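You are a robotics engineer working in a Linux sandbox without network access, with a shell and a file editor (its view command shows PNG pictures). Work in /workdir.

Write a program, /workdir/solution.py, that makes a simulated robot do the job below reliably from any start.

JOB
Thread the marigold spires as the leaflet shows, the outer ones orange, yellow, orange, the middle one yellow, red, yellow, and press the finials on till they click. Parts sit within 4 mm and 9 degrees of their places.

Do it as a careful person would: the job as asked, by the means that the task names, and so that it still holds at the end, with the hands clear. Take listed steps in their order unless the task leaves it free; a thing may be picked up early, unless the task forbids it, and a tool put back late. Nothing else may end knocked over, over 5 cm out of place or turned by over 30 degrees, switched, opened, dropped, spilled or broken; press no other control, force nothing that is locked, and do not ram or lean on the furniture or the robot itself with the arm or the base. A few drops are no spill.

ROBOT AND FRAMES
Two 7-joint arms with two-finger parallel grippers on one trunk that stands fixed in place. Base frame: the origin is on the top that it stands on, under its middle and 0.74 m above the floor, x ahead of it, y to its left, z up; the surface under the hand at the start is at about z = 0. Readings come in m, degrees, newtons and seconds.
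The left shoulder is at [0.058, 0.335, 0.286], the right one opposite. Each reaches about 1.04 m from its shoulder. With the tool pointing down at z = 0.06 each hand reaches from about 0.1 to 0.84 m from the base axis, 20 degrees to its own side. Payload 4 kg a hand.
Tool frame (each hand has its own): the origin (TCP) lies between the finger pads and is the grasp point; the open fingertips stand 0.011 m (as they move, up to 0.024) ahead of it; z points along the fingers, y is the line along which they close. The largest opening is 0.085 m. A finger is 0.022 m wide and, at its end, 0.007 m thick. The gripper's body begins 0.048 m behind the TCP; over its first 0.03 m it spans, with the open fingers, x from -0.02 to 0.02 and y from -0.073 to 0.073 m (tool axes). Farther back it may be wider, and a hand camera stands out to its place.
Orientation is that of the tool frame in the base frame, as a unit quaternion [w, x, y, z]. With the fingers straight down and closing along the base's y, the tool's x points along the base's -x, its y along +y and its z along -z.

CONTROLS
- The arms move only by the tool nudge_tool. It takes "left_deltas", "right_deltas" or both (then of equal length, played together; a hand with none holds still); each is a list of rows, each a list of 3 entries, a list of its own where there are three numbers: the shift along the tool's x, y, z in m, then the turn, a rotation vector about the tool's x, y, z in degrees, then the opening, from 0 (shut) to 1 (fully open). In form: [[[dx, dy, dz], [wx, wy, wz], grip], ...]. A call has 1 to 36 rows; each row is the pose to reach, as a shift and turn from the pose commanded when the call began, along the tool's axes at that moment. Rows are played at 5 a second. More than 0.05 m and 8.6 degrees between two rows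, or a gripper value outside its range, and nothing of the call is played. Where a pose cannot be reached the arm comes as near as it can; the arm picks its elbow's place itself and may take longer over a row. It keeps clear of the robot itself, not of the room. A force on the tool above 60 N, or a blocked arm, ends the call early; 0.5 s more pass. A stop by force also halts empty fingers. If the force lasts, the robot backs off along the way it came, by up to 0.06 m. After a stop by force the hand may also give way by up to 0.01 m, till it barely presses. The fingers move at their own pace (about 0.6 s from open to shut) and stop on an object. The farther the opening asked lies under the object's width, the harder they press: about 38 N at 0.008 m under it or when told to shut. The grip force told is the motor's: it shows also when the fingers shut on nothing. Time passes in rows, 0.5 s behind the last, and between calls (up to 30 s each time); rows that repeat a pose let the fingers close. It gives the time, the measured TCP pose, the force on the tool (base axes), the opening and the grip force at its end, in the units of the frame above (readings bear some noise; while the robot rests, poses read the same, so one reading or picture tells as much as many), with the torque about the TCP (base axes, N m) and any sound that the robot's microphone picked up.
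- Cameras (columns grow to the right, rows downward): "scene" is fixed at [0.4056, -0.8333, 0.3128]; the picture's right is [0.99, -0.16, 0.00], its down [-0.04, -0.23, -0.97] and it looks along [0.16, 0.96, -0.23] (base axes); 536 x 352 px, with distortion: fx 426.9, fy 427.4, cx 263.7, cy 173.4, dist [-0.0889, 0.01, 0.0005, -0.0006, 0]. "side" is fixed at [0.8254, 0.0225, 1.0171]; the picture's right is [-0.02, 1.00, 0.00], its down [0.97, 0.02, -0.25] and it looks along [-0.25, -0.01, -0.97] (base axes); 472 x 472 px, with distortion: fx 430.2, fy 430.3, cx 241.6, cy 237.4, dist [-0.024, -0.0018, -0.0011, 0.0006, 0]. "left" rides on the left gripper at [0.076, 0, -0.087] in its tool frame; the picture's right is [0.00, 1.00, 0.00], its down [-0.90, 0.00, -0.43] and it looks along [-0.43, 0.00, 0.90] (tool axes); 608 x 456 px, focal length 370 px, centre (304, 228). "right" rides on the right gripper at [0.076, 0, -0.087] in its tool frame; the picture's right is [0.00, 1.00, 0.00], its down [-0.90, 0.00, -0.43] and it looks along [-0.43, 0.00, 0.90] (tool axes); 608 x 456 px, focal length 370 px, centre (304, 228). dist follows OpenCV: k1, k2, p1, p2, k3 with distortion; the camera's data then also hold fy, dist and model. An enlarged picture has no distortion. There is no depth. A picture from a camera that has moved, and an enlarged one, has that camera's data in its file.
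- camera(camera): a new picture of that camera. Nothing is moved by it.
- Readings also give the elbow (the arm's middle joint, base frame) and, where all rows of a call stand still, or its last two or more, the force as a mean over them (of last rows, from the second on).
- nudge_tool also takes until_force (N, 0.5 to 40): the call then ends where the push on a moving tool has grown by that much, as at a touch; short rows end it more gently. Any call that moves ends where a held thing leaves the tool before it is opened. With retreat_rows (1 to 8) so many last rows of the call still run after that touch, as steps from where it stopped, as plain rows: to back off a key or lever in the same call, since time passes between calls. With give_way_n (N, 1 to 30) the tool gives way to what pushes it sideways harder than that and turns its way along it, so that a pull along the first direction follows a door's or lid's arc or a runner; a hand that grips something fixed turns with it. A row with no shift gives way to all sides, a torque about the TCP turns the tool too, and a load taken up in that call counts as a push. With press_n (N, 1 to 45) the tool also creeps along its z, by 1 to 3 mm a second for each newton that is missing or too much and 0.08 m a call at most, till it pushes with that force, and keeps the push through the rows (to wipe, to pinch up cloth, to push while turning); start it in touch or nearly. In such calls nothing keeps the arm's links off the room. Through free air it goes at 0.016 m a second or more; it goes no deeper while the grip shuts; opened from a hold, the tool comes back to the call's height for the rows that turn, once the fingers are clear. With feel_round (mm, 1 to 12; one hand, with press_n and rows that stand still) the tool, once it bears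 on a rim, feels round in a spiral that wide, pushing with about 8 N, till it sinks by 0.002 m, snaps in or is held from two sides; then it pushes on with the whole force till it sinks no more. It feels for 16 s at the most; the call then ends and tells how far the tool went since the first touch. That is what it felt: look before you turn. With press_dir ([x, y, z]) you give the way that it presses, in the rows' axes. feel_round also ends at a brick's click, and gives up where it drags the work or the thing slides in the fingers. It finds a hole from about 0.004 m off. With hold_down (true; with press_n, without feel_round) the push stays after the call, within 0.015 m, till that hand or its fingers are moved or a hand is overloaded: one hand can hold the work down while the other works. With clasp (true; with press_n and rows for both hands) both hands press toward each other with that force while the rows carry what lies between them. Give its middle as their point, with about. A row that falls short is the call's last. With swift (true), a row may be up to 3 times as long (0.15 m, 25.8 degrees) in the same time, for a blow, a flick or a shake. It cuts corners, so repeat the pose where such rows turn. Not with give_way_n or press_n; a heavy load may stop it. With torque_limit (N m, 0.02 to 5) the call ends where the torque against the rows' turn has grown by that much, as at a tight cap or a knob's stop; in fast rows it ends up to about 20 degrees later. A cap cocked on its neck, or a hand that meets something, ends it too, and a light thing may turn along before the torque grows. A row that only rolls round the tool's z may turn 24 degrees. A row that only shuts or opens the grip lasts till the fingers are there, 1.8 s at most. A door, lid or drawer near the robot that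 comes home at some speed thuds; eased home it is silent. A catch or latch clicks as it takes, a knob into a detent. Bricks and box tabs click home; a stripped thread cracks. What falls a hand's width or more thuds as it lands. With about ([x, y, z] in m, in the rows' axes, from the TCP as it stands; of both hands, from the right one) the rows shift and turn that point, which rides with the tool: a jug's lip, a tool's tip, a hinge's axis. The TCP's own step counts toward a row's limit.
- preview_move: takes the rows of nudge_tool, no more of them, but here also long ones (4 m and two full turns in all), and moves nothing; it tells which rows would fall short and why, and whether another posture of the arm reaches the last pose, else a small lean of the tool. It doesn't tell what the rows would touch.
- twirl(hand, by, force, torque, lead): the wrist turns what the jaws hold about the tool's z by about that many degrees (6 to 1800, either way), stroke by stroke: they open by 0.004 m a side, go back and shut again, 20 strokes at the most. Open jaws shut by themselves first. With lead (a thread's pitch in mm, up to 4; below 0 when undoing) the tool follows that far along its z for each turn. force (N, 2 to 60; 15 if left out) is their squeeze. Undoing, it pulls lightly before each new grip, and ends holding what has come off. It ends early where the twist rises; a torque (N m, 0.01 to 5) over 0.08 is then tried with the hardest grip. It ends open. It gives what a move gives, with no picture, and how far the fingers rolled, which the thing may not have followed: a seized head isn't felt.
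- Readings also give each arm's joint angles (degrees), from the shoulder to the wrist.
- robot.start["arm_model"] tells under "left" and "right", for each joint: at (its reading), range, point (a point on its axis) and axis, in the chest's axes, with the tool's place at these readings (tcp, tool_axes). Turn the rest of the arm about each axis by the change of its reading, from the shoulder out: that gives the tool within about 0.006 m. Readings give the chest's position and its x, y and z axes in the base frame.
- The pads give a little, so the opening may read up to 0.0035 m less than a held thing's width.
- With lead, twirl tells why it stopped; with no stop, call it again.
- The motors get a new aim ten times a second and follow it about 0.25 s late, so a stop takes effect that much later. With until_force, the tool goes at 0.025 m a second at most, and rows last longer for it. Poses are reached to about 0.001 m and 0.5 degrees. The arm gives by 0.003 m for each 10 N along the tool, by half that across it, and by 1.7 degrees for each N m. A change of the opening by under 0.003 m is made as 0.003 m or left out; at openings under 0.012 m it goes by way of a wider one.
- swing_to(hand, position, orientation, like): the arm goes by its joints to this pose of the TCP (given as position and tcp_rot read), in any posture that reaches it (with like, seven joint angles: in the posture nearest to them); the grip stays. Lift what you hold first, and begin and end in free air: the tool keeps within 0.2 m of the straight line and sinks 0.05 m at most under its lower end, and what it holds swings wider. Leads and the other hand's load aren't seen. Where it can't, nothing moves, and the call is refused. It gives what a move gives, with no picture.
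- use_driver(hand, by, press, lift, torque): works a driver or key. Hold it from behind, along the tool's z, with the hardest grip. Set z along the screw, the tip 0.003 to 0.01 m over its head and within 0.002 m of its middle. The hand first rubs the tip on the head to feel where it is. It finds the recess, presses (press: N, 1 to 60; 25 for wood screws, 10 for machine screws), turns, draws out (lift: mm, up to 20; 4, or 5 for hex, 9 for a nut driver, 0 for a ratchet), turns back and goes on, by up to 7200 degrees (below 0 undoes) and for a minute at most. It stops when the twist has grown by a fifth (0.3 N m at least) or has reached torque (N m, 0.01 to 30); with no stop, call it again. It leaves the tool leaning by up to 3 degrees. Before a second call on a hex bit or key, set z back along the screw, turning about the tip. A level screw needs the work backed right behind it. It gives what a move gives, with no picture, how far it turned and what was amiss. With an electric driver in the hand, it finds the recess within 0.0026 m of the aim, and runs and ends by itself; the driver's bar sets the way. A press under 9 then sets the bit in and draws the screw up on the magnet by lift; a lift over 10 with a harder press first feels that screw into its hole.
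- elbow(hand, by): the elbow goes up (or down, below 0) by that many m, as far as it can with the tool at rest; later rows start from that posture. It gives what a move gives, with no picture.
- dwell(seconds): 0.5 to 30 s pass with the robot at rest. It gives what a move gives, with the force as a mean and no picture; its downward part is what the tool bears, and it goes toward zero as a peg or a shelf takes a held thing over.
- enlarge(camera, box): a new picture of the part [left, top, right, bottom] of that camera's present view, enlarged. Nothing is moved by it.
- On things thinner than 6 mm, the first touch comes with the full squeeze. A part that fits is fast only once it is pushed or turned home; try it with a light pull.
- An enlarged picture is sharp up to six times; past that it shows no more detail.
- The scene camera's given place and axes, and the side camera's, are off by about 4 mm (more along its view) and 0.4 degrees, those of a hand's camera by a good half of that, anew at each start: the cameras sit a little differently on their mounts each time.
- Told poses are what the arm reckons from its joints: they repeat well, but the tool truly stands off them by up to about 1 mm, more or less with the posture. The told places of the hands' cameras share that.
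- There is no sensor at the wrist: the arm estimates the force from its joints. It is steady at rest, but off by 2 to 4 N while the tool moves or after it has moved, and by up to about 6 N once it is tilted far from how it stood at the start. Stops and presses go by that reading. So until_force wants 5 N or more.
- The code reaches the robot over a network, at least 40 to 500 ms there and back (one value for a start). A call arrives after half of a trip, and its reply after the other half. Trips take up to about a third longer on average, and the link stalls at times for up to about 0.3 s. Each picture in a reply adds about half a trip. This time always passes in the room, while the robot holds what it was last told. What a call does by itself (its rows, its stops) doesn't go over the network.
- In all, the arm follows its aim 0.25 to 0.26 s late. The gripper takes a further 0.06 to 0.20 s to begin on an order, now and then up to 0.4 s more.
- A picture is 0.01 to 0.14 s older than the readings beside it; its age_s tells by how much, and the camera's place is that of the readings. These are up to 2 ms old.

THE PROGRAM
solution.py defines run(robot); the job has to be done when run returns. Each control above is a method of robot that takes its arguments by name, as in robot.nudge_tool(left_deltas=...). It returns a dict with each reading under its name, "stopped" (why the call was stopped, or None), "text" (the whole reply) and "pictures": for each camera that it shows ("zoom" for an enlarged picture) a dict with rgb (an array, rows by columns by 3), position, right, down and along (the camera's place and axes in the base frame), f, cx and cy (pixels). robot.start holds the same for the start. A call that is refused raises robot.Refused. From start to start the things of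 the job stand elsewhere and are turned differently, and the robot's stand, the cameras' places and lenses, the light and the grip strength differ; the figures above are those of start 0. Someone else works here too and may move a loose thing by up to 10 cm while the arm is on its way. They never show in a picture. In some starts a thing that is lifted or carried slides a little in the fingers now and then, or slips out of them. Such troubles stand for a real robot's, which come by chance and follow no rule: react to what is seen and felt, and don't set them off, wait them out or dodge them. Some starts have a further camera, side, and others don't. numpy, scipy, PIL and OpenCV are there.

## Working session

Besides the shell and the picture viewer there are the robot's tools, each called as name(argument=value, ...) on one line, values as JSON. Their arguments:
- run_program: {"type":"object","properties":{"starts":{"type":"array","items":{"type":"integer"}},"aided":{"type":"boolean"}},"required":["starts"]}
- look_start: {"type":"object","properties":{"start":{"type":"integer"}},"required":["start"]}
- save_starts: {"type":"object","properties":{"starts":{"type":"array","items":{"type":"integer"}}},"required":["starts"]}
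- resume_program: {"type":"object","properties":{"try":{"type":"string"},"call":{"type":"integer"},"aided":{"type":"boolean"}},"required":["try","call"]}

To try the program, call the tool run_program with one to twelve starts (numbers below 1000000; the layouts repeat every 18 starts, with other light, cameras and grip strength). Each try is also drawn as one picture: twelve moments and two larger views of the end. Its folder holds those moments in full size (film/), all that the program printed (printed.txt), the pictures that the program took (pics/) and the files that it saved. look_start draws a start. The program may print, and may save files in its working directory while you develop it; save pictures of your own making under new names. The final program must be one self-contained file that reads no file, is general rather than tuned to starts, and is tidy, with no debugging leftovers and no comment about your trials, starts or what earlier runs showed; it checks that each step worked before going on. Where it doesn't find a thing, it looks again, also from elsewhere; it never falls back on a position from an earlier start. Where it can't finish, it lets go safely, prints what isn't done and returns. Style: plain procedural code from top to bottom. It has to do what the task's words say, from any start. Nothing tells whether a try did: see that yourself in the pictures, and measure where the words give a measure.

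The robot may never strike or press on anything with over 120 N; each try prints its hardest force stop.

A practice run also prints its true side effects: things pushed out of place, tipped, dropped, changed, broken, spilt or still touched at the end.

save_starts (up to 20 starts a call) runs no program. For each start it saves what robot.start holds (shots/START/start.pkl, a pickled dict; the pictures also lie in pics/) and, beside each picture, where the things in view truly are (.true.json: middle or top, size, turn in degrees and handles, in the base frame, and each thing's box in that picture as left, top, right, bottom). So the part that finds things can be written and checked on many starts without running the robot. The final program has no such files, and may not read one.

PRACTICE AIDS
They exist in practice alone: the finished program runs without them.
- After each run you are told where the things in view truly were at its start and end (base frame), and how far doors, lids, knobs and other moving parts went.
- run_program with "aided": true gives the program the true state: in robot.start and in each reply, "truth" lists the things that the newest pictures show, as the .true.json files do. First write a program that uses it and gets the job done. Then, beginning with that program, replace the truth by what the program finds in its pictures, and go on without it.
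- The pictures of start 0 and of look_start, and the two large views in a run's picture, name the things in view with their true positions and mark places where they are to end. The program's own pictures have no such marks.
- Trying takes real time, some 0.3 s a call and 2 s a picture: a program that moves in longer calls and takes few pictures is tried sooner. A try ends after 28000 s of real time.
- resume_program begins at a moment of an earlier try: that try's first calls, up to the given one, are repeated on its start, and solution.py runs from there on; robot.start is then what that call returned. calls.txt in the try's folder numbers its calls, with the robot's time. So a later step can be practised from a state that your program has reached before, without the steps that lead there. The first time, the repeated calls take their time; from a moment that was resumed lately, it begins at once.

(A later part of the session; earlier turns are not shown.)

```bash
cd /workdir; cat dev/p0_*.py dev/p1_*.py
```

```text
"""Thread three marigold spires as the leaflet shows and press their finials on.

The hand cameras survey the bench. Each part is then measured from close by, picked up,
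measured again in the fingers, and lowered over its rod, which is sighted from two sides
just before. Lengths are in metres and angles in degrees. A tool pose is
(position, rotation matrix); a part's pose is its foot, the lower mouth of its bore, and
its axis, the direction from there to its top.
"""
import itertools
from types import SimpleNamespace

import cv2
import numpy as np
from scipy.spatial.transform import Rotation

UP = np.array([0.0, 0.0, 1.0])
HANDS = ("left", "right")

# The leaflet's steps, rod by rod.
LAYERS = (("leaf", "leaf", "leaf"),
          ("orange", "yellow", "orange"),
          ("yellow", "red", "yellow"),
          ("orange", "yellow", "orange"),
          ("finial", "finial", "finial"))

# The kit. An outline lists (radius, height) along the edges that show in a picture. The pads take a part
# at the height grip_at, with the fingertips up to bite beyond it. slants are the angles between the fingers
# and the part's axis with which it can go onto a rod, lay_at the tilts in which it may be laid down.
MAT = np.array([0.24, 0.24, 0.008])
PLINTH = np.array([0.25, 0.085, 0.028])
LEAFLET = np.array([0.42, 0.297])
LEAFLET_LEAN = 30.0
ROD_PITCH = 0.085
ROD_TIP = 0.150
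SPIRE_TOP = 0.184
MARIGOLD = dict(
    height=0.032, radius=0.0225, paint="green", outline=np.array([[5.47, 32], [2.82, 32]]) / 1000,
    grip_at=0.016, bite=0.011, least_bite=0.004, open=0.75, shut=0.43,
    slants=(0, 12, -12, 24, -24), lay_at=range(0, 97, 12))
LEAF = dict(
    height=0.016, radius=0.0275, paint="green", outline=np.array([[11.02, 16], [2.89, 16]]) / 1000,
    grip_at=0.006, bite=0.004, least_bite=0.0, open=0.86, shut=0.56,
    slants=(0, 12, -12, 24, -24), lay_at=range(0, 97, 12))
FINIAL = dict(
    height=0.042, radius=0.011, paint="brass",
    outline=np.array([[9.4, 0], [9.4, 12.05], [5.9, 15], [10.87, 22], [10.45, 26.75], [3.9, 35], [1.45, 42]]) / 1000,
    grip_at=0.0235, bite=0.009, least_bite=0.004, open=0.42, shut=0.1,
    slants=(48, 60, 36, 72, 84), lay_at=(87, 110, 0))
ROD = dict(paint="brass", outline=np.array([[2, -30], [2, -3], [0.8, 0]]) / 1000)
SHAPES = dict(orange=MARIGOLD, yellow=MARIGOLD, red=MARIGOLD, leaf=LEAF, finial=FINIAL)

# The robot.
SIDES = dict(left=np.array([1, 1, 1]), right=np.array([1, -1, 1]))
SHOULDER = np.array([0.06, 0.335, 0.286])
UPPER_ARM, FOREARM, WRIST_TO_TCP = 0.4208, 0.3144, 0.3095
FULL_OPENING = 0.085
CLEAR_OF_FINGERS = (np.arange(456)[:, None] < 280) | (np.abs(np.arange(608) - 304) < 94)

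# The left hand's places (x, y, z, lean) for the survey; the right hand mirrors them. The first is its rest.
SURVEY = ((0.40, 0.46, 0.40, 0), (0.36, 0.22, 0.39, -5), (0.49, 0.13, 0.40, 0), (0.53, 0.36, 0.40, 0),
          (0.62, 0.13, 0.39, -25), (0.66, 0.27, 0.37, -45), (0.62, 0.42, 0.39, -25))
CELL = 0.0025


class Stuck(Exception):
    """The job cannot go on."""


def log(*words):  # dev
    with open("log.txt", "a") as file:  # dev
        print(*[np.round(w, 4).tolist() if isinstance(w, (float, np.ndarray, np.floating)) else w for w in words], file=file)  # dev


# ---------------------------------------------------------------- geometry

def unit(v):
    return v / np.maximum(np.linalg.norm(v, axis=-1, keepdims=True), 1e-12)


def dot(a, b):
    return np.sum(a * b, axis=-1)


def angle(a, b):
    return np.degrees(np.arccos(np.clip(dot(unit(a), unit(b)), -1, 1)))


def turn(axis, degrees):
    return Rotation.from_rotvec(np.multiply.outer(np.radians(degrees), unit(axis))).as_matrix()


def euler(axes, degrees):
    return Rotation.from_euler(axes, degrees, degrees=True).as_matrix()


def turn_between(first, second):
    """The angle between orientations."""
    return np.degrees(Rotation.from_matrix(np.swapaxes(first, -1, -2) @ second).magnitude())


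def align(a, b):
    """The smallest rotation that takes direction a to direction b."""
    return turn(np.cross(a, b) + 1e-9 * across(a)[0], angle(a, b))


def heading(degrees, from_up=90.0):
    """The direction of that azimuth which stands from_up degrees off the vertical."""
    return turn(UP, degrees) @ turn(np.array([0.0, 1, 0]), from_up) @ UP


def azimuth(direction):
    return np.degrees(np.arctan2(direction[1], direction[0]))


def across(axis):
    """Two unit vectors square to the axis and to each other."""
    first = unit(np.cross(axis, np.eye(3)[np.argmin(np.abs(axis))]))
    return first, np.cross(axis, first)


def pointing_down(yaw, lean=0.0):
    """Tool axes with the fingers down, the camera facing yaw, and the camera's side lowered by lean."""
    return turn(UP, yaw) @ turn(np.array([0.0, -1, 0]), lean) @ np.diag([-1.0, 1, -1])


def middle(part):
    return part["foot"] + part["axis"] * SHAPES[part["kind"]]["height"] / 2


def in_tool(part, pose):
    return dict(part, foot=(part["foot"] - pose[0]) @ pose[1], axis=part["axis"] @ pose[1])


def in_base(part, pose):
    return dict(part, foot=pose[0] + pose[1] @ part["foot"], axis=pose[1] @ part["axis"])


def shifted(pose, shift):
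    return pose[0] + shift, pose[1]


def box(centre, axes, size):
    return dict(centre=centre, axes=axes, half=np.asarray(size) / 2)


# ---------------------------------------------------------------- fitting shapes to pictures

def project(pic, points):
    rays = points - pic["position"]
    depth = np.maximum(rays @ pic["along"], 1e-4)
    return np.stack([pic["cx"] + pic["f"] * (rays @ pic["right"]) / depth,
                     pic["cy"] + pic["f"] * (rays @ pic["down"]) / depth], axis=-1)


def sight_lines(pic, pixels):
    pixels = np.asarray(pixels, float)
    return unit(pic["along"] + (pixels[..., :1] - pic["cx"]) / pic["f"] * pic["right"]
                + (pixels[..., 1:] - pic["cy"]) / pic["f"] * pic["down"])


def on_level(pic, pixels, z):
    """Where the pixels' lines of sight meet the height z."""
    rays = sight_lines(pic, pixels)
    return pic["position"] + rays * (z - pic["position"][2]) / np.minimum(rays[..., 2:], -1e-3)


def pixel_size(pic, point):
    return (point - pic["position"]) @ pic["along"] / pic["f"]


def sample(image, pixels):
    """The image at a 2-d grid of pixels; zero outside it."""
    return cv2.remap(image, pixels.astype(np.float32), None, cv2.INTER_LINEAR)


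def paints(pic):
    """Masks of the kit's colours."""
    hue, sat, value = cv2.split(cv2.cvtColor(cv2.GaussianBlur(pic["image"], (0, 0), 0.7) / 255,
                                             cv2.COLOR_RGB2HSV))
    hue = (hue + 60) % 360 - 60
    vivid = (sat > 0.8) & (value > 0.15)
    return dict(green=(hue > 58) & (hue < 170) & (sat > 0.15) & (value > 0.09),
                red=vivid & (hue > -20) & (hue < 10),
                orange=vivid & (hue >= 10) & (hue < 33),
                yellow=vivid & (hue >= 33) & (hue < 58),
                brass=(hue > 24) & (hue < 55) & (sat > 0.69) & (value > 0.06))


def contrast(pic, paint):
    """Two channels: how much each pixel has of the paint (gleams and shade aside), and its brightness."""
    red, green, blue = cv2.split(cv2.GaussianBlur(pic["image"], (0, 0), 0.9))
    if paint == "brass":
        tint = 300 * (red - blue) / (red + 4)
    else:
        tint = 300 * np.clip((green - red) / (green + red + 8), -0.15, 0.1)
    return np.dstack([tint, 9 * np.sqrt(red + green + 10)])


def edges_of(outline, foot, axis, eye):
    """The visible edges of a turned shape, rims and flanks: points, tangents and outward directions."""
    first, second = across(axis)
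    edges = []
    runs = unit(np.diff(outline, axis=0))
    runs = np.concatenate([[[1, 0]], runs, [[-1, 0]]])
    for (radius, height), before, after in zip(outline, runs, runs[1:]):
        if height > -0.02 and angle(before, after) > 20:
            around = np.linspace(0, 2 * np.pi, int(12 + 4000 * radius), endpoint=False)[:, None]
            spokes = np.cos(around) * first + np.sin(around) * second
            outward = (before + after)[1] * spokes - (before + after)[0] * axis
            edges.append((foot + height * axis + radius * spokes, np.cross(axis, spokes), unit(outward)))
    eye_height = (eye - foot) @ axis
    toward = eye - foot - eye_height * axis
    for (r0, h0), (r1, h1) in zip(outline, outline[1:]):
        cosine = (r0 + (r1 - r0) / (h1 - h0) * (eye_height - h0)) / np.linalg.norm(toward)
        if abs(cosine) < 0.98:
            share = np.linspace(0.1, 0.9, int(4 + 900 * np.hypot(r1 - r0, h1 - h0)))[:, None]
            for side in (-1, 1):
                spoke = cosine * unit(toward) + side * np.sqrt(1 - cosine ** 2) * np.cross(axis, unit(toward))
                flank = (h1 - h0) * axis + (r1 - r0) * spoke
                edges.append((foot + h0 * axis + r0 * spoke + share * flank,
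                              np.tile(unit(flank), (len(share), 1)), np.tile(spoke, (len(share), 1))))
    points, tangents, outward = (np.concatenate(column) for column in zip(*edges))
    reach = np.geomspace(0.0004, 0.04, 14)
    way = points[:, None] - foot + np.concatenate([reach, -reach])[:, None] * unit(eye - points)[:, None]
    heights = way @ axis
    radii = np.linalg.norm(way - heights[..., None] * axis, axis=-1)
    clear = radii > np.interp(heights, outline[:, 1], outline[:, 0], 0, 0) - 0.00005
    seen = clear[:, :len(reach)].all(axis=1)
    return points[seen], tangents[seen], (outward * clear.all(axis=1)[:, None])[seen]


def rings_of(outline, foot, axis):
    """The edges of a hub's face, outer rim and bore; the rim has its outward directions."""
    first, second = across(axis)
    around = np.linspace(0, 2 * np.pi, 36, endpoint=False)[:, None]
    spokes = np.cos(around) * first + np.sin(around) * second
    points = np.concatenate([foot + height * axis + radius * spokes for radius, height in outline])
    return points, np.tile(np.cross(axis, spokes), (2, 1)), np.concatenate([0 * spokes, 0 * spokes])


def face_of(outline, foot, axis, eye):
    """Points that must show the shape's own colour."""
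    if np.ptp(outline[:, 1]) == 0:
        return rings_of(outline, foot, axis)[0].reshape(2, -1, 3).mean(axis=0)
    heights = np.linspace(outline[0, 1], outline[-1, 1], 14)[1:-1, None]
    side = unit(np.cross(axis, eye - foot)) * np.interp(heights, outline[:, 1], outline[:, 0])
    return np.concatenate([foot + heights * axis + share * side for share in (-0.65, 0, 0.65)])


def edge_pixels(pic, outline, foot, axis):
    """Edge points, their pixels and their normals; on the silhouette, which is flagged, these point out."""
    if np.ptp(outline[:, 1]) == 0:
        points, tangents, outward = rings_of(outline, foot, axis)
    else:
        points, tangents, outward = edges_of(outline, foot, axis, pic["position"])
    pixels = project(pic, points)
    normals = unit(project(pic, points + 1e-4 * tangents) - pixels)[:, ::-1] * [1, -1]
    facing = ((project(pic, points + 1e-4 * outward) - pixels) * normals).sum(axis=1)
    return points, pixels, normals * np.where(facing < 0, -1, 1)[:, None], outward.any(axis=1)


def edge_strength(slopes, outer):
    """From the two channels' slopes along the normals: a silhouette must lose its paint outward."""
    tint, bright = slopes[..., 0], slopes[..., 1]
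    return np.where(outer, np.maximum(0.2 * np.abs(bright) - tint, 0), np.hypot(tint, bright))


def rough_fits(pic, shape, guesses, reach):
    """Slides each guessed pose over the picture; gives the poses that match, best first."""
    size = pixel_size(pic, guesses[0][0] + guesses[0][1] * shape["outline"][:, 1].mean())
    stride = max(1.3, 0.0005 / size)
    smooth = cv2.GaussianBlur(contrast(pic, shape["paint"]), (0, 0), 0.9 * stride)
    dx, dy = (cv2.Sobel(smooth, cv2.CV_32F, *order) * stride / 8 for order in ((1, 0), (0, 1)))
    paint = cv2.GaussianBlur(paints(pic)[shape["paint"]].astype(np.float32), (0, 0), stride)
    steps = np.arange(-reach / size, reach / size + 1, 1.5 * stride)
    shifts = np.stack(np.meshgrid(steps, steps), axis=-1).reshape(-1, 1, 2)
    found = []
    for foot, axis in guesses:
        _, pixels, normals, outer = edge_pixels(pic, shape["outline"], foot, axis)
        pixels, normals, outer = (column[outer | ~outer.any()][::2] for column in (pixels, normals, outer))
        strength = edge_strength(sample(dx, pixels + shifts) * normals[:, :1]
                                 + sample(dy, pixels + shifts) * normals[:, 1:], outer)
        face = project(pic, face_of(shape["outline"], foot, axis, pic["position"]))
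        score = (strength / (strength + 8)).mean(axis=1) + 0.3 * sample(paint, face + shifts).mean(axis=1)
        du, dv = shifts[score.argmax(), 0] * size
        found.append((score.max(), foot + du * pic["right"] + dv * pic["down"], axis))
    return [pose[1:] for pose in sorted(found, key=lambda pose: -pose[0])]


def edge_offsets(image, pixels, normals, outer, span):
    """For each edge point: how far off the picture's edge lies, and whether there is one."""
    step = max(0.5, span / 12)
    offsets = np.arange(-np.ceil(span / step) - 2, np.ceil(span / step) + 3) * step
    strips = sample(image, pixels[:, None] + offsets[:, None] * normals[:, None])
    slope = edge_strength((strips[:, 2:] - strips[:, :-2]) / (2 * step), outer[:, None])
    before, here, after = slope[:, :-2], slope[:, 1:-1], slope[:, 2:]
    peaks = (here >= before) & (here > after) & (here > 1.5)
    merit = peaks * here * np.exp(-(offsets[2:-2] / span) ** 2)
    best = np.arange(len(pixels)), merit.argmax(axis=1)
    bend = np.minimum(before[best] - 2 * here[best] + after[best], -1e-6)
    offset = offsets[2:-2][best[1]] + step * (before[best] - after[best]) / (2 * bend)
    inside = (pixels > span + 3).all(axis=1) & (pixels < np.array(image.shape[1::-1]) - span - 4).all(axis=1)
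    return offset, peaks[best] & inside


def fine_fit(pic, shape, foot, axis, tilt_free):
    """Pulls a pose onto the picture's edges. Gives foot, axis and the share of edges that agree."""
    outline = shape["outline"]
    image = contrast(pic, shape["paint"])
    lever = outline[:, 1].mean()
    start, start_axis = foot + lever * axis, axis
    centre = start
    size = pixel_size(pic, centre)
    prior = np.array([1 / 0.01] * 3 + [1 / np.radians(tilt_free)] * 3) * 0.7
    for share in (1.0, 0.8, 0.6, 0.4, 0.3, 0.2, 0.15, 0.15):
        span = max(share * min(0.0025, 0.25 * outline[:, 0].max() + 0.0005) / size, 2.0 + share)
        points, pixels, normals, outer = edge_pixels(pic, outline, centre - lever * axis, axis)
        offset, found = edge_offsets(image, pixels, normals, outer, span)
        if share > 0.5 and outer.any():
            found &= outer
        moves = [np.eye(3)[i] for i in range(3)] + [np.cross(np.eye(3)[i], points - centre) for i in range(3)]
        gains = np.stack([((project(pic, points + 1e-5 * move) - pixels) * normals).sum(axis=1) / 1e-5
                          for move in moves], axis=1)
        drift = np.concatenate([centre - start, np.cross(start_axis, axis)])
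        change = np.zeros(6)
        for width in (1.0, 0.5, 0.3, 0.2):
            weight = found / (1 + ((offset - gains @ change) / (width * span)) ** 2) / max(1, span / 5) ** 2
            change = np.linalg.solve(gains.T @ (gains * weight[:, None]) + np.diag(prior ** 2),
                                     gains.T @ (offset * weight) - prior ** 2 * drift)
        centre, axis = centre + change[:3], Rotation.from_rotvec(change[3:]).apply(axis)
    agree = found & (np.abs(offset - gains @ change) < max(1.0, 0.0002 / size))
    return centre - lever * axis, axis, agree.mean()


def fit_shape(pic, shape, guesses, reach, tilt_free):
    """The shape's pose in the picture, within reach of one of the guesses; None if it isn't there.

    A ring tilted the other way about the line of sight looks the same, so the first guess settles near ties.
    """
    fits = [fine_fit(pic, shape, foot, axis, tilt_free)
            for foot, axis in rough_fits(pic, shape, guesses, reach)[:5]]
    foot, axis, agree = max(fits, key=lambda fit: fit[2] - 0.003 * min(angle(fit[1], guesses[0][1]), 45))
    face = project(pic, face_of(shape["outline"], foot, axis, pic["position"]))
    painted = sample(paints(pic)[shape["paint"]].astype(np.float32), face[None]).mean()
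    log("   fit", foot, axis, "agree %.2f painted %.2f" % (agree, painted))  # dev
    if agree < 0.45 or painted < 0.3:
        return None
    return dict(foot=foot, axis=axis)
```

```bash
cd /workdir; cat dev/p2_*.py
```

```text
# ---------------------------------------------------------------- reading the bench from several pictures

def colour_gains(pics):
    """Channel gains that give the bench's wood its usual colour."""
    pixels = np.concatenate([pic["rgb"][:280:4, ::4].reshape(-1, 3) for pic in pics]).astype(np.float32)
    hue, sat, value = cv2.cvtColor(pixels[None] / 255, cv2.COLOR_RGB2HSV)[0].T
    wood = pixels[(hue > 22) & (hue < 50) & (sat > 0.38) & (sat < 0.75) & (value > 0.5) & (value < 0.98)]
    if len(wood) < 500:
        return np.ones(3)
    return np.array([1, 0.78, 0.48]) / np.median(wood / wood[:, :1], axis=0)


def map_cells(z):
    """The cells of a square map of the bench at one height."""
    steps = np.arange(-0.7, 0.7, CELL)
    x, y = np.meshgrid(0.5 + steps, steps)
    return np.dstack([x, y, np.full_like(x, z)])


def top_view(pics, z, trait):
    """How dark, reddish or pale (0 to 1) the map's cells are at one height, and which of them were seen."""
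    cells, total = map_cells(z), 0
    for pic in pics:
        red, green, blue = cv2.split(pic["image"] + 1)
        field = dict(dark=(0.9 - green / np.percentile(green[:280], 70)) / 0.3,
                     reddish=(0.76 - green / red) / 0.12, pale=(blue / red - 0.53) / 0.17)[trait]
        layers = np.dstack([np.clip(field, 0, 1), np.ones_like(field)]) * CLEAR_OF_FINGERS[..., None]
        total = total + sample(layers.astype(np.float32), project(pic, cells))
    return total[..., 0] / (total[..., 1] + 0.05), total[..., 1] > 0.5


def best_rectangle(field, size, yaws):
    """The rectangle of that size whose sides stand out most on the map: its contrast, middle and yaw."""
    cells, strip, found = map_cells(0), 6, []
    length, width = np.round(np.divide(size[:2], 2 * CELL)).astype(int)
    for yaw in yaws:
        spin = cv2.getRotationMatrix2D((len(field) / 2, len(field) / 2), float(yaw), 1)
        turned = cv2.warpAffine(field, spin, field.shape)
        sides = []
        for axis, half, window in ((1, length, (strip, 2 * width)), (0, width, (2 * length, strip))):
            mean = cv2.blur(turned, window)
            step = np.roll(mean, strip // 2, axis) - np.roll(mean, -strip // 2, axis)
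            sides += [-np.roll(step, half, axis), np.roll(step, -half, axis)]
        score = np.min(sides, axis=0) + np.mean(sides, axis=0)
        _, best, _, pixel = cv2.minMaxLoc(score)
        column, row = cv2.invertAffineTransform(spin) @ [*pixel, 1] - 0.5 * turn(UP, yaw)[:2, :2].sum(axis=1)
        found.append((best, cells[0, 0] + CELL * np.array([column, row, 0]), yaw))
    return max(found, key=lambda rectangle: rectangle[0])


def spot_plinth(pics):
    contrast, centre, yaw = best_rectangle(top_view(pics, PLINTH[2], "reddish")[0], PLINTH, range(0, 180, 2))
    log('plinth %.2f'%contrast,centre,yaw)  # dev
    return box(centre + UP * PLINTH[2] / 2, turn(UP, yaw), PLINTH) if contrast > 0.5 else None


def spot_mats(pics):
    field, mats = top_view(pics, MAT[2], "dark")[0], []
    for _ in range(2):
        contrast, centre, yaw = best_rectangle(field, MAT, range(0, 90, 2))
        log('mat %.2f'%contrast,centre,yaw)  # dev
        if contrast > 0.5:
            mats.append(box(centre + UP * MAT[2] / 2, turn(UP, yaw), MAT))
        field[np.linalg.norm(map_cells(0) - centre, axis=2) < 0.17] = 0
    return mats


def spot_leaflet(pics, plinth):
    """The pale leaflet that leans facing the plinth, as a box that takes in the struts behind it."""
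    heights = (0.003, 0.035, 0.08, 0.13)
    maps = {z: np.dstack(top_view(pics, z, "pale")).astype(np.float32) for z in heights}
    maps = {z: cv2.blur(layers, (3, 3)) for z, layers in maps.items()}
    corner, half, back = map_cells(0)[0, 0], LEAFLET[0] / 2, np.tan(np.radians(LEAFLET_LEAN))
    edges = [[(x, 0.012, x, -0.012, heights[0]) for x in np.linspace(0.02 - half, half - 0.02, 12)]]
    edges += [[(side * (half - 0.012), z * back, side * (half + 0.012), z * back, z) for z in heights[1:]]
              for side in (-1, 1)]
    offsets = np.dstack(np.meshgrid(np.arange(-0.3, 0.3, 0.005), np.arange(0.08, 0.45, 0.005), 0))
    found = []
    for yaw in range(0, 360, 2):
        axes = turn(UP, yaw)
        feet = plinth["centre"] * [1, 1, 0] + offsets @ axes.T
        contrasts = []
        for edge in edges:
            total = seen = 0
            for x_in, y_in, x_out, y_out, z in edge:
                inner, outer = (sample(maps[z], (feet + axes @ [x, y, 0] - corner)[..., :2] / CELL)
                                for x, y in ((x_in, y_in), (x_out, y_out)))
                both = inner[..., 1] * outer[..., 1] > 0.99
                total, seen = total + both * (inner[..., 0] - outer[..., 0]), seen + both
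            contrasts.append((total + 0.2 * (len(edge) - seen)) / len(edge))
        score = np.min(contrasts, axis=0) + contrasts[0] + np.mean(contrasts[1:], axis=0)
        best = np.unravel_index(score.argmax(), score.shape)
        found.append((score[best], feet[best], yaw))
    score, foot, yaw = max(found, key=lambda leaflet: leaflet[0])
    log('leaflet %.2f/%.2f'%(score,max(f[0] for f in found if abs((f[2]-yaw+180)%360-180)>20)),foot,yaw)  # dev
    if score < 1.3:
        return None
    axes = turn(UP, yaw) @ turn(np.array([-1.0, 0, 0]), LEAFLET_LEAN)
    size = np.array([LEAFLET[0], 0.2, LEAFLET[1]])
    return box(foot + axes @ (size * [0, 0.5, 0.5]), axes, size)


def disc(radius):
    steps = np.arange(-16, 17) * CELL
    return (np.hypot(*np.meshgrid(steps, steps)) <= radius).astype(np.uint8)


def spot_parts(pics, leaflet, rods):
    """Loose parts: patches of a part's colour and size that the pictures show at the same place."""
    cells, normal, views = map_cells(0.02), leaflet["axes"][:, 1], []
    for pic in pics:
        rays = cells - pic["position"]
        share = ((leaflet["centre"] - pic["position"]) @ normal - leaflet["half"][1]) / (rays @ normal + 1e-9)
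        hits = (pic["position"] + share[..., None] * rays - leaflet["centre"]) @ leaflet["axes"]
        hidden = (np.abs(hits) < leaflet["half"] + 0.01).all(axis=2) & (share > 0) & (share < 1.05)
        clear, pixels = CLEAR_OF_FINGERS.astype(np.float32), project(pic, cells)
        for rod in rods:
            for z in np.arange(PLINTH[2] + 0.008, stack_top(rod), 0.016):
                point = rod["tip"] * [1, 1, 0] + z * UP
                centre = np.clip(project(pic, point), -2000, 2000).astype(int).tolist()
                cv2.circle(clear, centre, int(0.028 / max(pixel_size(pic, point), 0.0002)), 0, -1)
        views.append((paints(pic), pixels, sample(clear, pixels) * ~hidden))
    sightings = np.maximum(sum(seen for _, _, seen in views), 2)
    spots = []
    for kind in ("orange", "yellow", "red", "leaf", "finial"):
        paint = SHAPES[kind]["paint"] if kind in ("leaf", "finial") else kind
        patches = sum(cv2.morphologyEx(sample(masks[paint].astype(np.float32), pixels), cv2.MORPH_CLOSE, disc(0.005))
                      * seen for masks, pixels, seen in views) / sightings
        core, ring = disc(max(0.8 * SHAPES[kind]["radius"], 0.0125)), disc(0.04) - disc(0.031)
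        score = cv2.GaussianBlur(cv2.filter2D(patches, -1, core / core.sum() - ring / ring.sum()), (0, 0), 1.5)
        peaks = (score > 0.5) & (score == cv2.dilate(score, disc(0.03)))
        for cell, value in zip(cells[peaks], score[peaks]):
            spots.append(dict(kind=kind, foot=cell * [1, 1, 0] + MAT[2] * UP, axis=UP, score=value))
    # Brass and yellow silk pass for each other; silk that fills a marigold's width comes first.
    parts = []
    for spot in sorted(spots, key=lambda spot: -spot["score"] if spot["kind"] != "finial" else -0.63):
        if (all(np.linalg.norm(spot["foot"] - part["foot"]) > 0.026 for part in parts)
                and all(np.linalg.norm((spot["foot"] - rod["tip"])[:2]) > 0.032 for rod in rods)):
            parts.append(spot)
    return parts
```

```bash
cd /workdir; cat dev/p3_*.py
```

```text
# ---------------------------------------------------------------- room for the hand, reach of the arm

def fingertip(opening):
    """How far the fingertips stand ahead of the TCP."""
    return np.interp(opening, [0.25, 0.36, 0.56, 0.76, 1], [0.0237, 0.0234, 0.0211, 0.0174, 0.0108])


def finger_corners(opening):
    return np.array([[x, side * (opening * FULL_OPENING / 2 + y), fingertip(opening)]
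                     for x in (-0.011, 0, 0.011) for y in (0, 0.007) for side in (-1, 1)])


def hand_balls(opening):
    """Balls (x, y, z, radius) in tool axes that cover the fingers, the hand, its camera and the wrist."""
    gap, tip = opening * FULL_OPENING / 2, fingertip(opening)
    half = [(x, gap + 0.0035, tip - back, 0.004) for x in (-0.0075, 0.0075) for back in (0.0035, 0.014, 0.026)]
    half += [(0, gap + 0.004, tip - 0.022, 0.011), (0, gap + 0.008, tip - 0.042, 0.014),
             (0, gap + 0.019, tip - 0.06, 0.015), (0, 0.052, -0.066 - 0.02 * opening, 0.017),
             (0, 0.018, -0.068, 0.022), (0.055, 0.025, -0.147, 0.028)]
    centre = [(0.076, 0, -0.087, 0.025), (0.05, 0, -0.1, 0.02), (-0.035, 0, -0.09, 0.025), (0, 0, -0.11, 0.042)]
    centre += [(0, 0, -back, 0.048) for back in (0.15, 0.19, 0.23, 0.27, 0.31)]
    return np.concatenate([half, np.multiply(half, [1, -1, 1, 1]), centre])


def box_distance(points, block):
    beyond = np.abs((points - block["centre"]) @ block["axes"]) - block["half"]
    return np.linalg.norm(np.maximum(beyond, 0), axis=-1) + np.minimum(beyond.max(axis=-1), 0)


def cylinder_distance(points, foot, axis, radius, height):
    along = (points - foot) @ axis
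    sideways = np.linalg.norm(points - foot - along[..., None] * axis, axis=-1) - radius
    endways = np.abs(along - height / 2) - height / 2
    return np.hypot(np.maximum(sideways, 0), np.maximum(endways, 0)) + np.minimum(np.maximum(sideways, endways), 0)


def floor_at(job, points):
    """The height of what lies under the points: bench, mat or plinth."""
    height = np.zeros(points.shape[:-1])
    for slab in job.mats + [job.plinth]:
        over = (np.abs((points - slab["centre"]) @ slab["axes"]) < slab["half"] + 0.003)[..., :2].all(axis=-1)
        height = np.maximum(height, over * 2 * slab["half"][2])
    return height


def stack_top(rod):
    return PLINTH[2] + sum(SHAPES[kind]["height"] for kind in rod["parts"])


def cylinders(job, ignore):
    """The loose parts, the spires and the robot's own posts as (foot, axis, radius, height)."""
    found = [(SHOULDER * side * [1, 1, 0], UP, 0.06, 0.33) for side in SIDES.values()]
    found.append((np.zeros(3), UP, 0.05, 1.0))
    for part in job.parts:
        shape = SHAPES[part["kind"]]
        if part is not ignore:
            radius = shape["radius"] if part.get("measured") else max(shape["radius"] + 0.002, 0.022)
            found.append((part["foot"], part["axis"], radius, shape["height"]))
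    for rod in job.rods:
        if rod is not ignore:
            base = rod["tip"] * [1, 1, 0]
            found.append((base, UP, 0.0275, min(stack_top(rod), 0.14)))
            found.append((base, UP, 0.012, SPIRE_TOP) if "finial" in rod["parts"] else (base, UP, 0.005, ROD_TIP))
    return found


def joints_for(hand, poses):
    """For each pose the arm's joint angles with the elbow up. The right arm mirrors the left."""
    mirror = SIDES[hand]
    places, rotations = (np.array(column) for column in zip(*poses))
    wrists = (places - WRIST_TO_TCP * rotations[:, :, 2]) * mirror - SHOULDER
    span = np.linalg.norm(wrists, axis=1)
    bend, slack = np.degrees(np.arccos(np.clip(
        [(span ** 2 - UPPER_ARM ** 2 - FOREARM ** 2) / (2 * UPPER_ARM * FOREARM),
         (span ** 2 + UPPER_ARM ** 2 - FOREARM ** 2) / (2 * UPPER_ARM * span)], -1, 1)))
    bearing, lift = azimuth(wrists.T), angle(wrists, UP) - slack
    forearms = euler("ZY", np.column_stack([bearing, lift + bend]))
    wrist_turns = np.swapaxes(forearms, 1, 2) @ (rotations * np.outer(mirror, mirror)) @ turn(UP, 180)
    roll = np.degrees(np.arctan2(wrist_turns[:, 1, 2], wrist_turns[:, 0, 2]))
    twist = np.degrees(np.arctan2(wrist_turns[:, 2, 1], -wrist_turns[:, 2, 0]))
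    return np.column_stack([-bearing, lift, 0 * lift, bend, roll, angle(wrist_turns[:, :, 2], UP), twist])


def arm_at(hand, joints):
    """For each row of joint angles the tool's place and orientation, the wrist and the elbow."""
    mirror = SIDES[hand]
    upper_arms = euler("ZYZ", joints[:, :3] * [-1, 1, 1])
    forearms = upper_arms @ euler("YZ", joints[:, 3:5])
    tools = forearms @ euler("YZ", joints[:, 5:] + [0, 180])
    elbows = SHOULDER + UPPER_ARM * upper_arms[:, :, 2]
    wrists = elbows + FOREARM * forearms[:, :, 2]
    places = wrists + WRIST_TO_TCP * tools[:, :, 2]
    return places * mirror, tools * np.outer(mirror, mirror), wrists * mirror, elbows * mirror


def strain(joints):
    """How much of its handy range the arm uses; 1 is all of it. A straight wrist isn't handy."""
    return np.max(np.abs(joints - [0, 0, 0, 81, 0, 57, 0]) / [165, 120, 170, 61, 115, 55, 160], axis=1)


def body_balls(hand, joints, opening, held):
    """For each posture the centres of balls round hand, load and forearm; their radii; which aren't at the fingers."""
    places, rotations, wrists, elbows = arm_at(hand, joints)
    balls = hand_balls(opening)
    if held is not None:
        balls = np.vstack([balls, [*middle(held), 0.024]])
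    forearm = wrists[:, None] + np.array([0.2, 0.4, 0.6])[:, None] * (elbows - wrists)[:, None]
    centres = np.concatenate([places[:, None] + np.einsum("nij,bj->nbi", rotations, balls[:, :3]), forearm], axis=1)
    return centres, np.concatenate([balls[:, 3], [0.06] * 3]), np.concatenate([balls[:, 2] < -0.03, [True] * 3])


def clearance(job, hand, joints, opening, ignore=None, held=None):
    """For each posture the least distance of hand, load and forearm from anything."""
    centres, radii, behind_fingers = body_balls(hand, joints, opening, held)
    distances = [np.where(behind_fingers, centres[..., 2] - MAT[2], 1), box_distance(centres, job.plinth),
                 box_distance(centres, job.leaflet) - 0.012]
    distances += [cylinder_distance(centres, *cylinder) for cylinder in cylinders(job, ignore)]
    return (np.min(distances, axis=0) - radii).min(axis=1)


def near_spires(job, hand, joints):
    """For each posture: whether the hand could meet the spires there, had someone pushed the plinth meanwhile."""
    top = SPIRE_TOP if any("finial" in rod["parts"] for rod in job.rods) else ROD_TIP
    zone = box(job.plinth["centre"] * [1, 1, 0], job.plinth["axes"], [0.44, 0.28, 2 * top + 0.02])
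    centres, radii, _ = body_balls(hand, joints, job.grip[hand], job.held)
    return (box_distance(centres, zone) < radii).any(axis=1)


def awkwardness(job, hand, poses, opening, ignore=None):
    """A cost for each pose that grows as room or range run short, and is infinite where they are used up."""
    joints = joints_for(hand, poses)
    room, use = clearance(job, hand, joints, opening, ignore), strain(joints)
    cost = 4 * np.clip(1 - room / 0.025, 0, 1) ** 2 + 3 * np.clip(use / 0.3 - 7 / 3, 0, 1) ** 2
    return np.where((room > 0.002) & (use < 1), cost, np.inf)


# ---------------------------------------------------------------- choosing grasps and ways

def grasp_poses(job, part, rotations):
    """For each orientation the deepest grasp whose fingertips clear the floor, and its bite (-1 for none)."""
    shape = SHAPES[part["kind"]]
    closed = 2 * shape["radius"] / FULL_OPENING
    corners = np.concatenate([finger_corners(shape["open"]), finger_corners(closed)])
    bites = np.arange(shape["bite"], shape["least_bite"] - 0.0031, -0.0005)
    toward_low_corner = 0.008 * rotations[:, 2, :1] * rotations[:, :, 0]
    places = ((part["foot"] + shape["grip_at"] * part["axis"] + toward_low_corner)[:, None]
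              + (bites - fingertip(closed))[:, None] * rotations[:, None, :, 2])
    tips = places[:, :, None] + np.einsum("nij,cj->nci", rotations, corners)[:, None]
    clear = (tips[..., 2] > floor_at(job, tips) + 0.0015).all(axis=2)
    deepest = clear.argmax(axis=1)
    poses = list(zip(places[np.arange(len(places)), deepest], rotations))
    return poses, np.where(clear.any(axis=1), bites[deepest], -1)


def backed_off(pose, distance=0.05):
    return shifted(pose, -distance * pose[1][:, 2])


def holding_at(held, rotation, foot, axis=UP):
    """The tool pose next to that orientation which puts the held part at this foot and axis."""
    rotation = align(rotation @ held["axis"], axis) @ rotation
    return foot - rotation @ held["foot"], rotation


def rod_poses(held, rod, rotation):
    """The poses at a rod: two from which it is sighted past the part, one just over its tip and one to let go in."""
    over = holding_at(held, rotation, rod["tip"] + 0.007 * UP)
    if held["kind"] == "finial":
        looks = [shifted(over, 0.01 * UP + side * over[1][:, 1]) for side in (0.025, -0.025)]
    else:
        looks = [(rod["tip"] - over[1] @ [0, side, 0.065], over[1]) for side in (-0.05, 0.05)]
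    sink = min(ROD_TIP + 0.005 - stack_top(rod), over[0][2] - (ROD_TIP - 0.042))
    return looks + [over, shifted(over, -sink * UP)]


def placings(job, hand, held, rod):
    """The orientations in which this hand can put the held part on the rod, as (cost, orientation), best first."""
    rotations = pointing_down(np.arange(0, 360, 12))
    poses = [pose for rotation in rotations for pose in rod_poses(held, rod, rotation)]
    costs = awkwardness(job, hand, poses, SHAPES[held["kind"]]["open"], rod).reshape(-1, 4).max(axis=1)
    return [(costs[i], poses[4 * i][1]) for i in np.argsort(costs) if np.isfinite(costs[i])]


def grasps(job, part, rod):
    """The ways to take the part, best first. One that isn't direct only serves to lay the part down anew."""
    shape = SHAPES[part["kind"]]
    frame = align(UP, part["axis"])
    found = []
    for slant in range(-168, 145, 12):
        rotations = frame @ pointing_down(azimuth(part["axis"]) + np.arange(0, 360, 7.5), slant)
        rotations = rotations[rotations[:, 2, 2] < -0.6]
        if len(rotations) == 0:
            continue
        poses, bites = grasp_poses(job, part, rotations)
        detour = 1 + abs(abs(slant) - shape["lay_at"][0]) / 8 + 2 * (slant > 96)
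        stages = [stage for pose in poses for stage in (pose, backed_off(pose), shifted(pose, 0.04 * UP))]
        for hand in HANDS:
            costs = awkwardness(job, hand, stages, shape["open"], part).reshape(-1, 3).max(axis=1)
            costs += 400 * (shape["bite"] - bites) + 8 * np.abs(rotations[:, 2, 1]) + 2 * (hand != job.hand)
            costs += turn_between(pose_of(job, hand)[1], rotations) / 150
            for failed in part.get("failed", []):
                costs += 20 * (turn_between(failed, rotations) < 20)
            usable = np.flatnonzero(np.isfinite(costs) & (bites > -1))
            onward = []
            if len(usable) and slant in shape["slants"]:
                onward = placings(job, hand, in_tool(part, poses[usable[0]]), rod)
            for i in usable:
                direct = bool(onward) and bites[i] > shape["least_bite"] - 0.0001
                extra = onward[0][0] + shape["slants"].index(slant) if direct else 16 + detour + rotations[i, 2, 2]
                found.append(dict(cost=costs[i] + extra, hand=hand, pose=poses[i], direct=direct, slant=slant))
    return sorted(found, key=lambda grasp: grasp["cost"])


def layings(job, rod):
    """The ways to lay the held part on a free spot of a mat, easy to take for the rod, best first.

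    Each has three poses: above the spot, on it and backed off.
    """
    kind, shape = job.held["kind"], SHAPES[job.held["kind"]]
    steps = np.linspace(-0.08, 0.08, 7)
    grid = [mat["centre"] + mat["axes"] @ [x, y, MAT[2] / 2] for mat in job.mats for x in steps for y in steps]
    spots = []
    for spot in sorted(grid, key=lambda spot: np.linalg.norm(spot - [0.42, 0, 0])):
        if all(np.linalg.norm(spot - other) > 0.062 for other in spots + [middle(part) for part in job.parts]):
            spots.append(spot)
    level = turn(UP, -azimuth(pointing_down(0) @ job.held["axis"])) @ pointing_down(0)
    found = []
    for spot in spots[:5]:
        onward = None
        for yaw in range(0, 360, 30):
            for tilt in shape["lay_at"]:
                axis = heading(yaw, tilt)
                rise = shape["radius"] * np.hypot(*axis[:2]) + shape["height"] / 2 * abs(axis[2]) + 0.0005
                pose = holding_at(job.held, turn(UP, yaw) @ level, spot + rise * UP - shape["height"] / 2 * axis, axis)
                poses = [shifted(pose, 0.04 * UP), pose, backed_off(pose)]
                cost = awkwardness(job, job.hand, poses, shape["open"]).max() + 3 * pose[1][2, 2]
                fingertips = pose[0] + finger_corners(shape["open"]) @ pose[1].T
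                if np.isfinite(cost) and pose[1][2, 2] < -0.25 and fingertips[:, 2].min() > MAT[2] - 0.001:
                    if onward is None or kind == "finial":
                        lying = in_base(job.held, pose) if kind == "finial" else dict(kind=kind, foot=spot, axis=UP)
                        onward = min([grasp["cost"] for grasp in grasps(job, lying, rod)], default=99)
                    found.append((cost + onward + abs(tilt - shape["lay_at"][0]) / 4, poses))
                    break
    found.sort(key=lambda laying: laying[0])
    log("layings", [(round(float(c), 1), middle(in_base(job.held, p[1])).round(3).tolist(), in_base(job.held, p[1])["axis"].round(2).tolist()) for c, p in found[:3]])  # dev
    return [poses for _, poses in found]


def sweep(start, goal, step=0.044):
    """Poses from start to goal along a line, turning evenly."""
    spin = Rotation.from_matrix(goal[1] @ start[1].T).as_rotvec()
    count = max(np.linalg.norm(goal[0] - start[0]) / step, turn_between(start[1], goal[1]) / 7.6)
    shares = np.linspace(0, 1, int(count) + 2)[1:, None]
    return list(zip(start[0] + shares * (goal[0] - start[0]),
                    Rotation.from_rotvec(shares * spin).as_matrix() @ start[1]))


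def line_is_free(job, hand, start, goal, ignore):
    """Whether the straight way is in reach and no tighter than its ends."""
    joints = joints_for(hand, [start] + sweep(start, goal, step=0.01))
    room, use = clearance(job, hand, joints, job.grip[hand], ignore, job.held), strain(joints)
    return room.min() > min(room[0], room[-1], 0.01) - 0.003 and use.max() < max(use[0], use[-1], 1) + 0.01


def perches(job, hand, pose, ignore):
    """Poses in free air, straight over this one or drawn in toward the shoulder, as (length of way, pose)."""
    inward = unit((SHOULDER * SIDES[hand] - pose[0]) * [1, 1, 0])
    rises = np.unique(np.maximum(np.array([0.13, 0.18, 0.22, 0.26, 0.3, 0.35, 0.41]) - pose[0][2], 0))
    shifts = np.unique([rise * (UP + pull * inward) for rise in rises for pull in (0, 0.6, 1.2)], axis=0)
    return [(np.linalg.norm(shift), shifted(pose, shift)) for shift in shifts
            if line_is_free(job, hand, pose, shifted(pose, shift), ignore)
            and strain(joints_for(hand, [shifted(pose, shift)]))[0] < 1]


def swing_risk(job, hand, first, last):
    """For a swing between two postures: 0 if it is free, 1 if it passes low beside the spires, else infinite."""
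    joints = np.linspace(first, last, 8 + int(np.abs(last - first).max() / 3))
    room = clearance(job, hand, joints, job.grip[hand], None, job.held)
    if room.min() < 0.035 or arm_at(hand, joints)[0][:, 2].min() < 0.11:
        return np.inf
    return int(near_spires(job, hand, joints).any())
```

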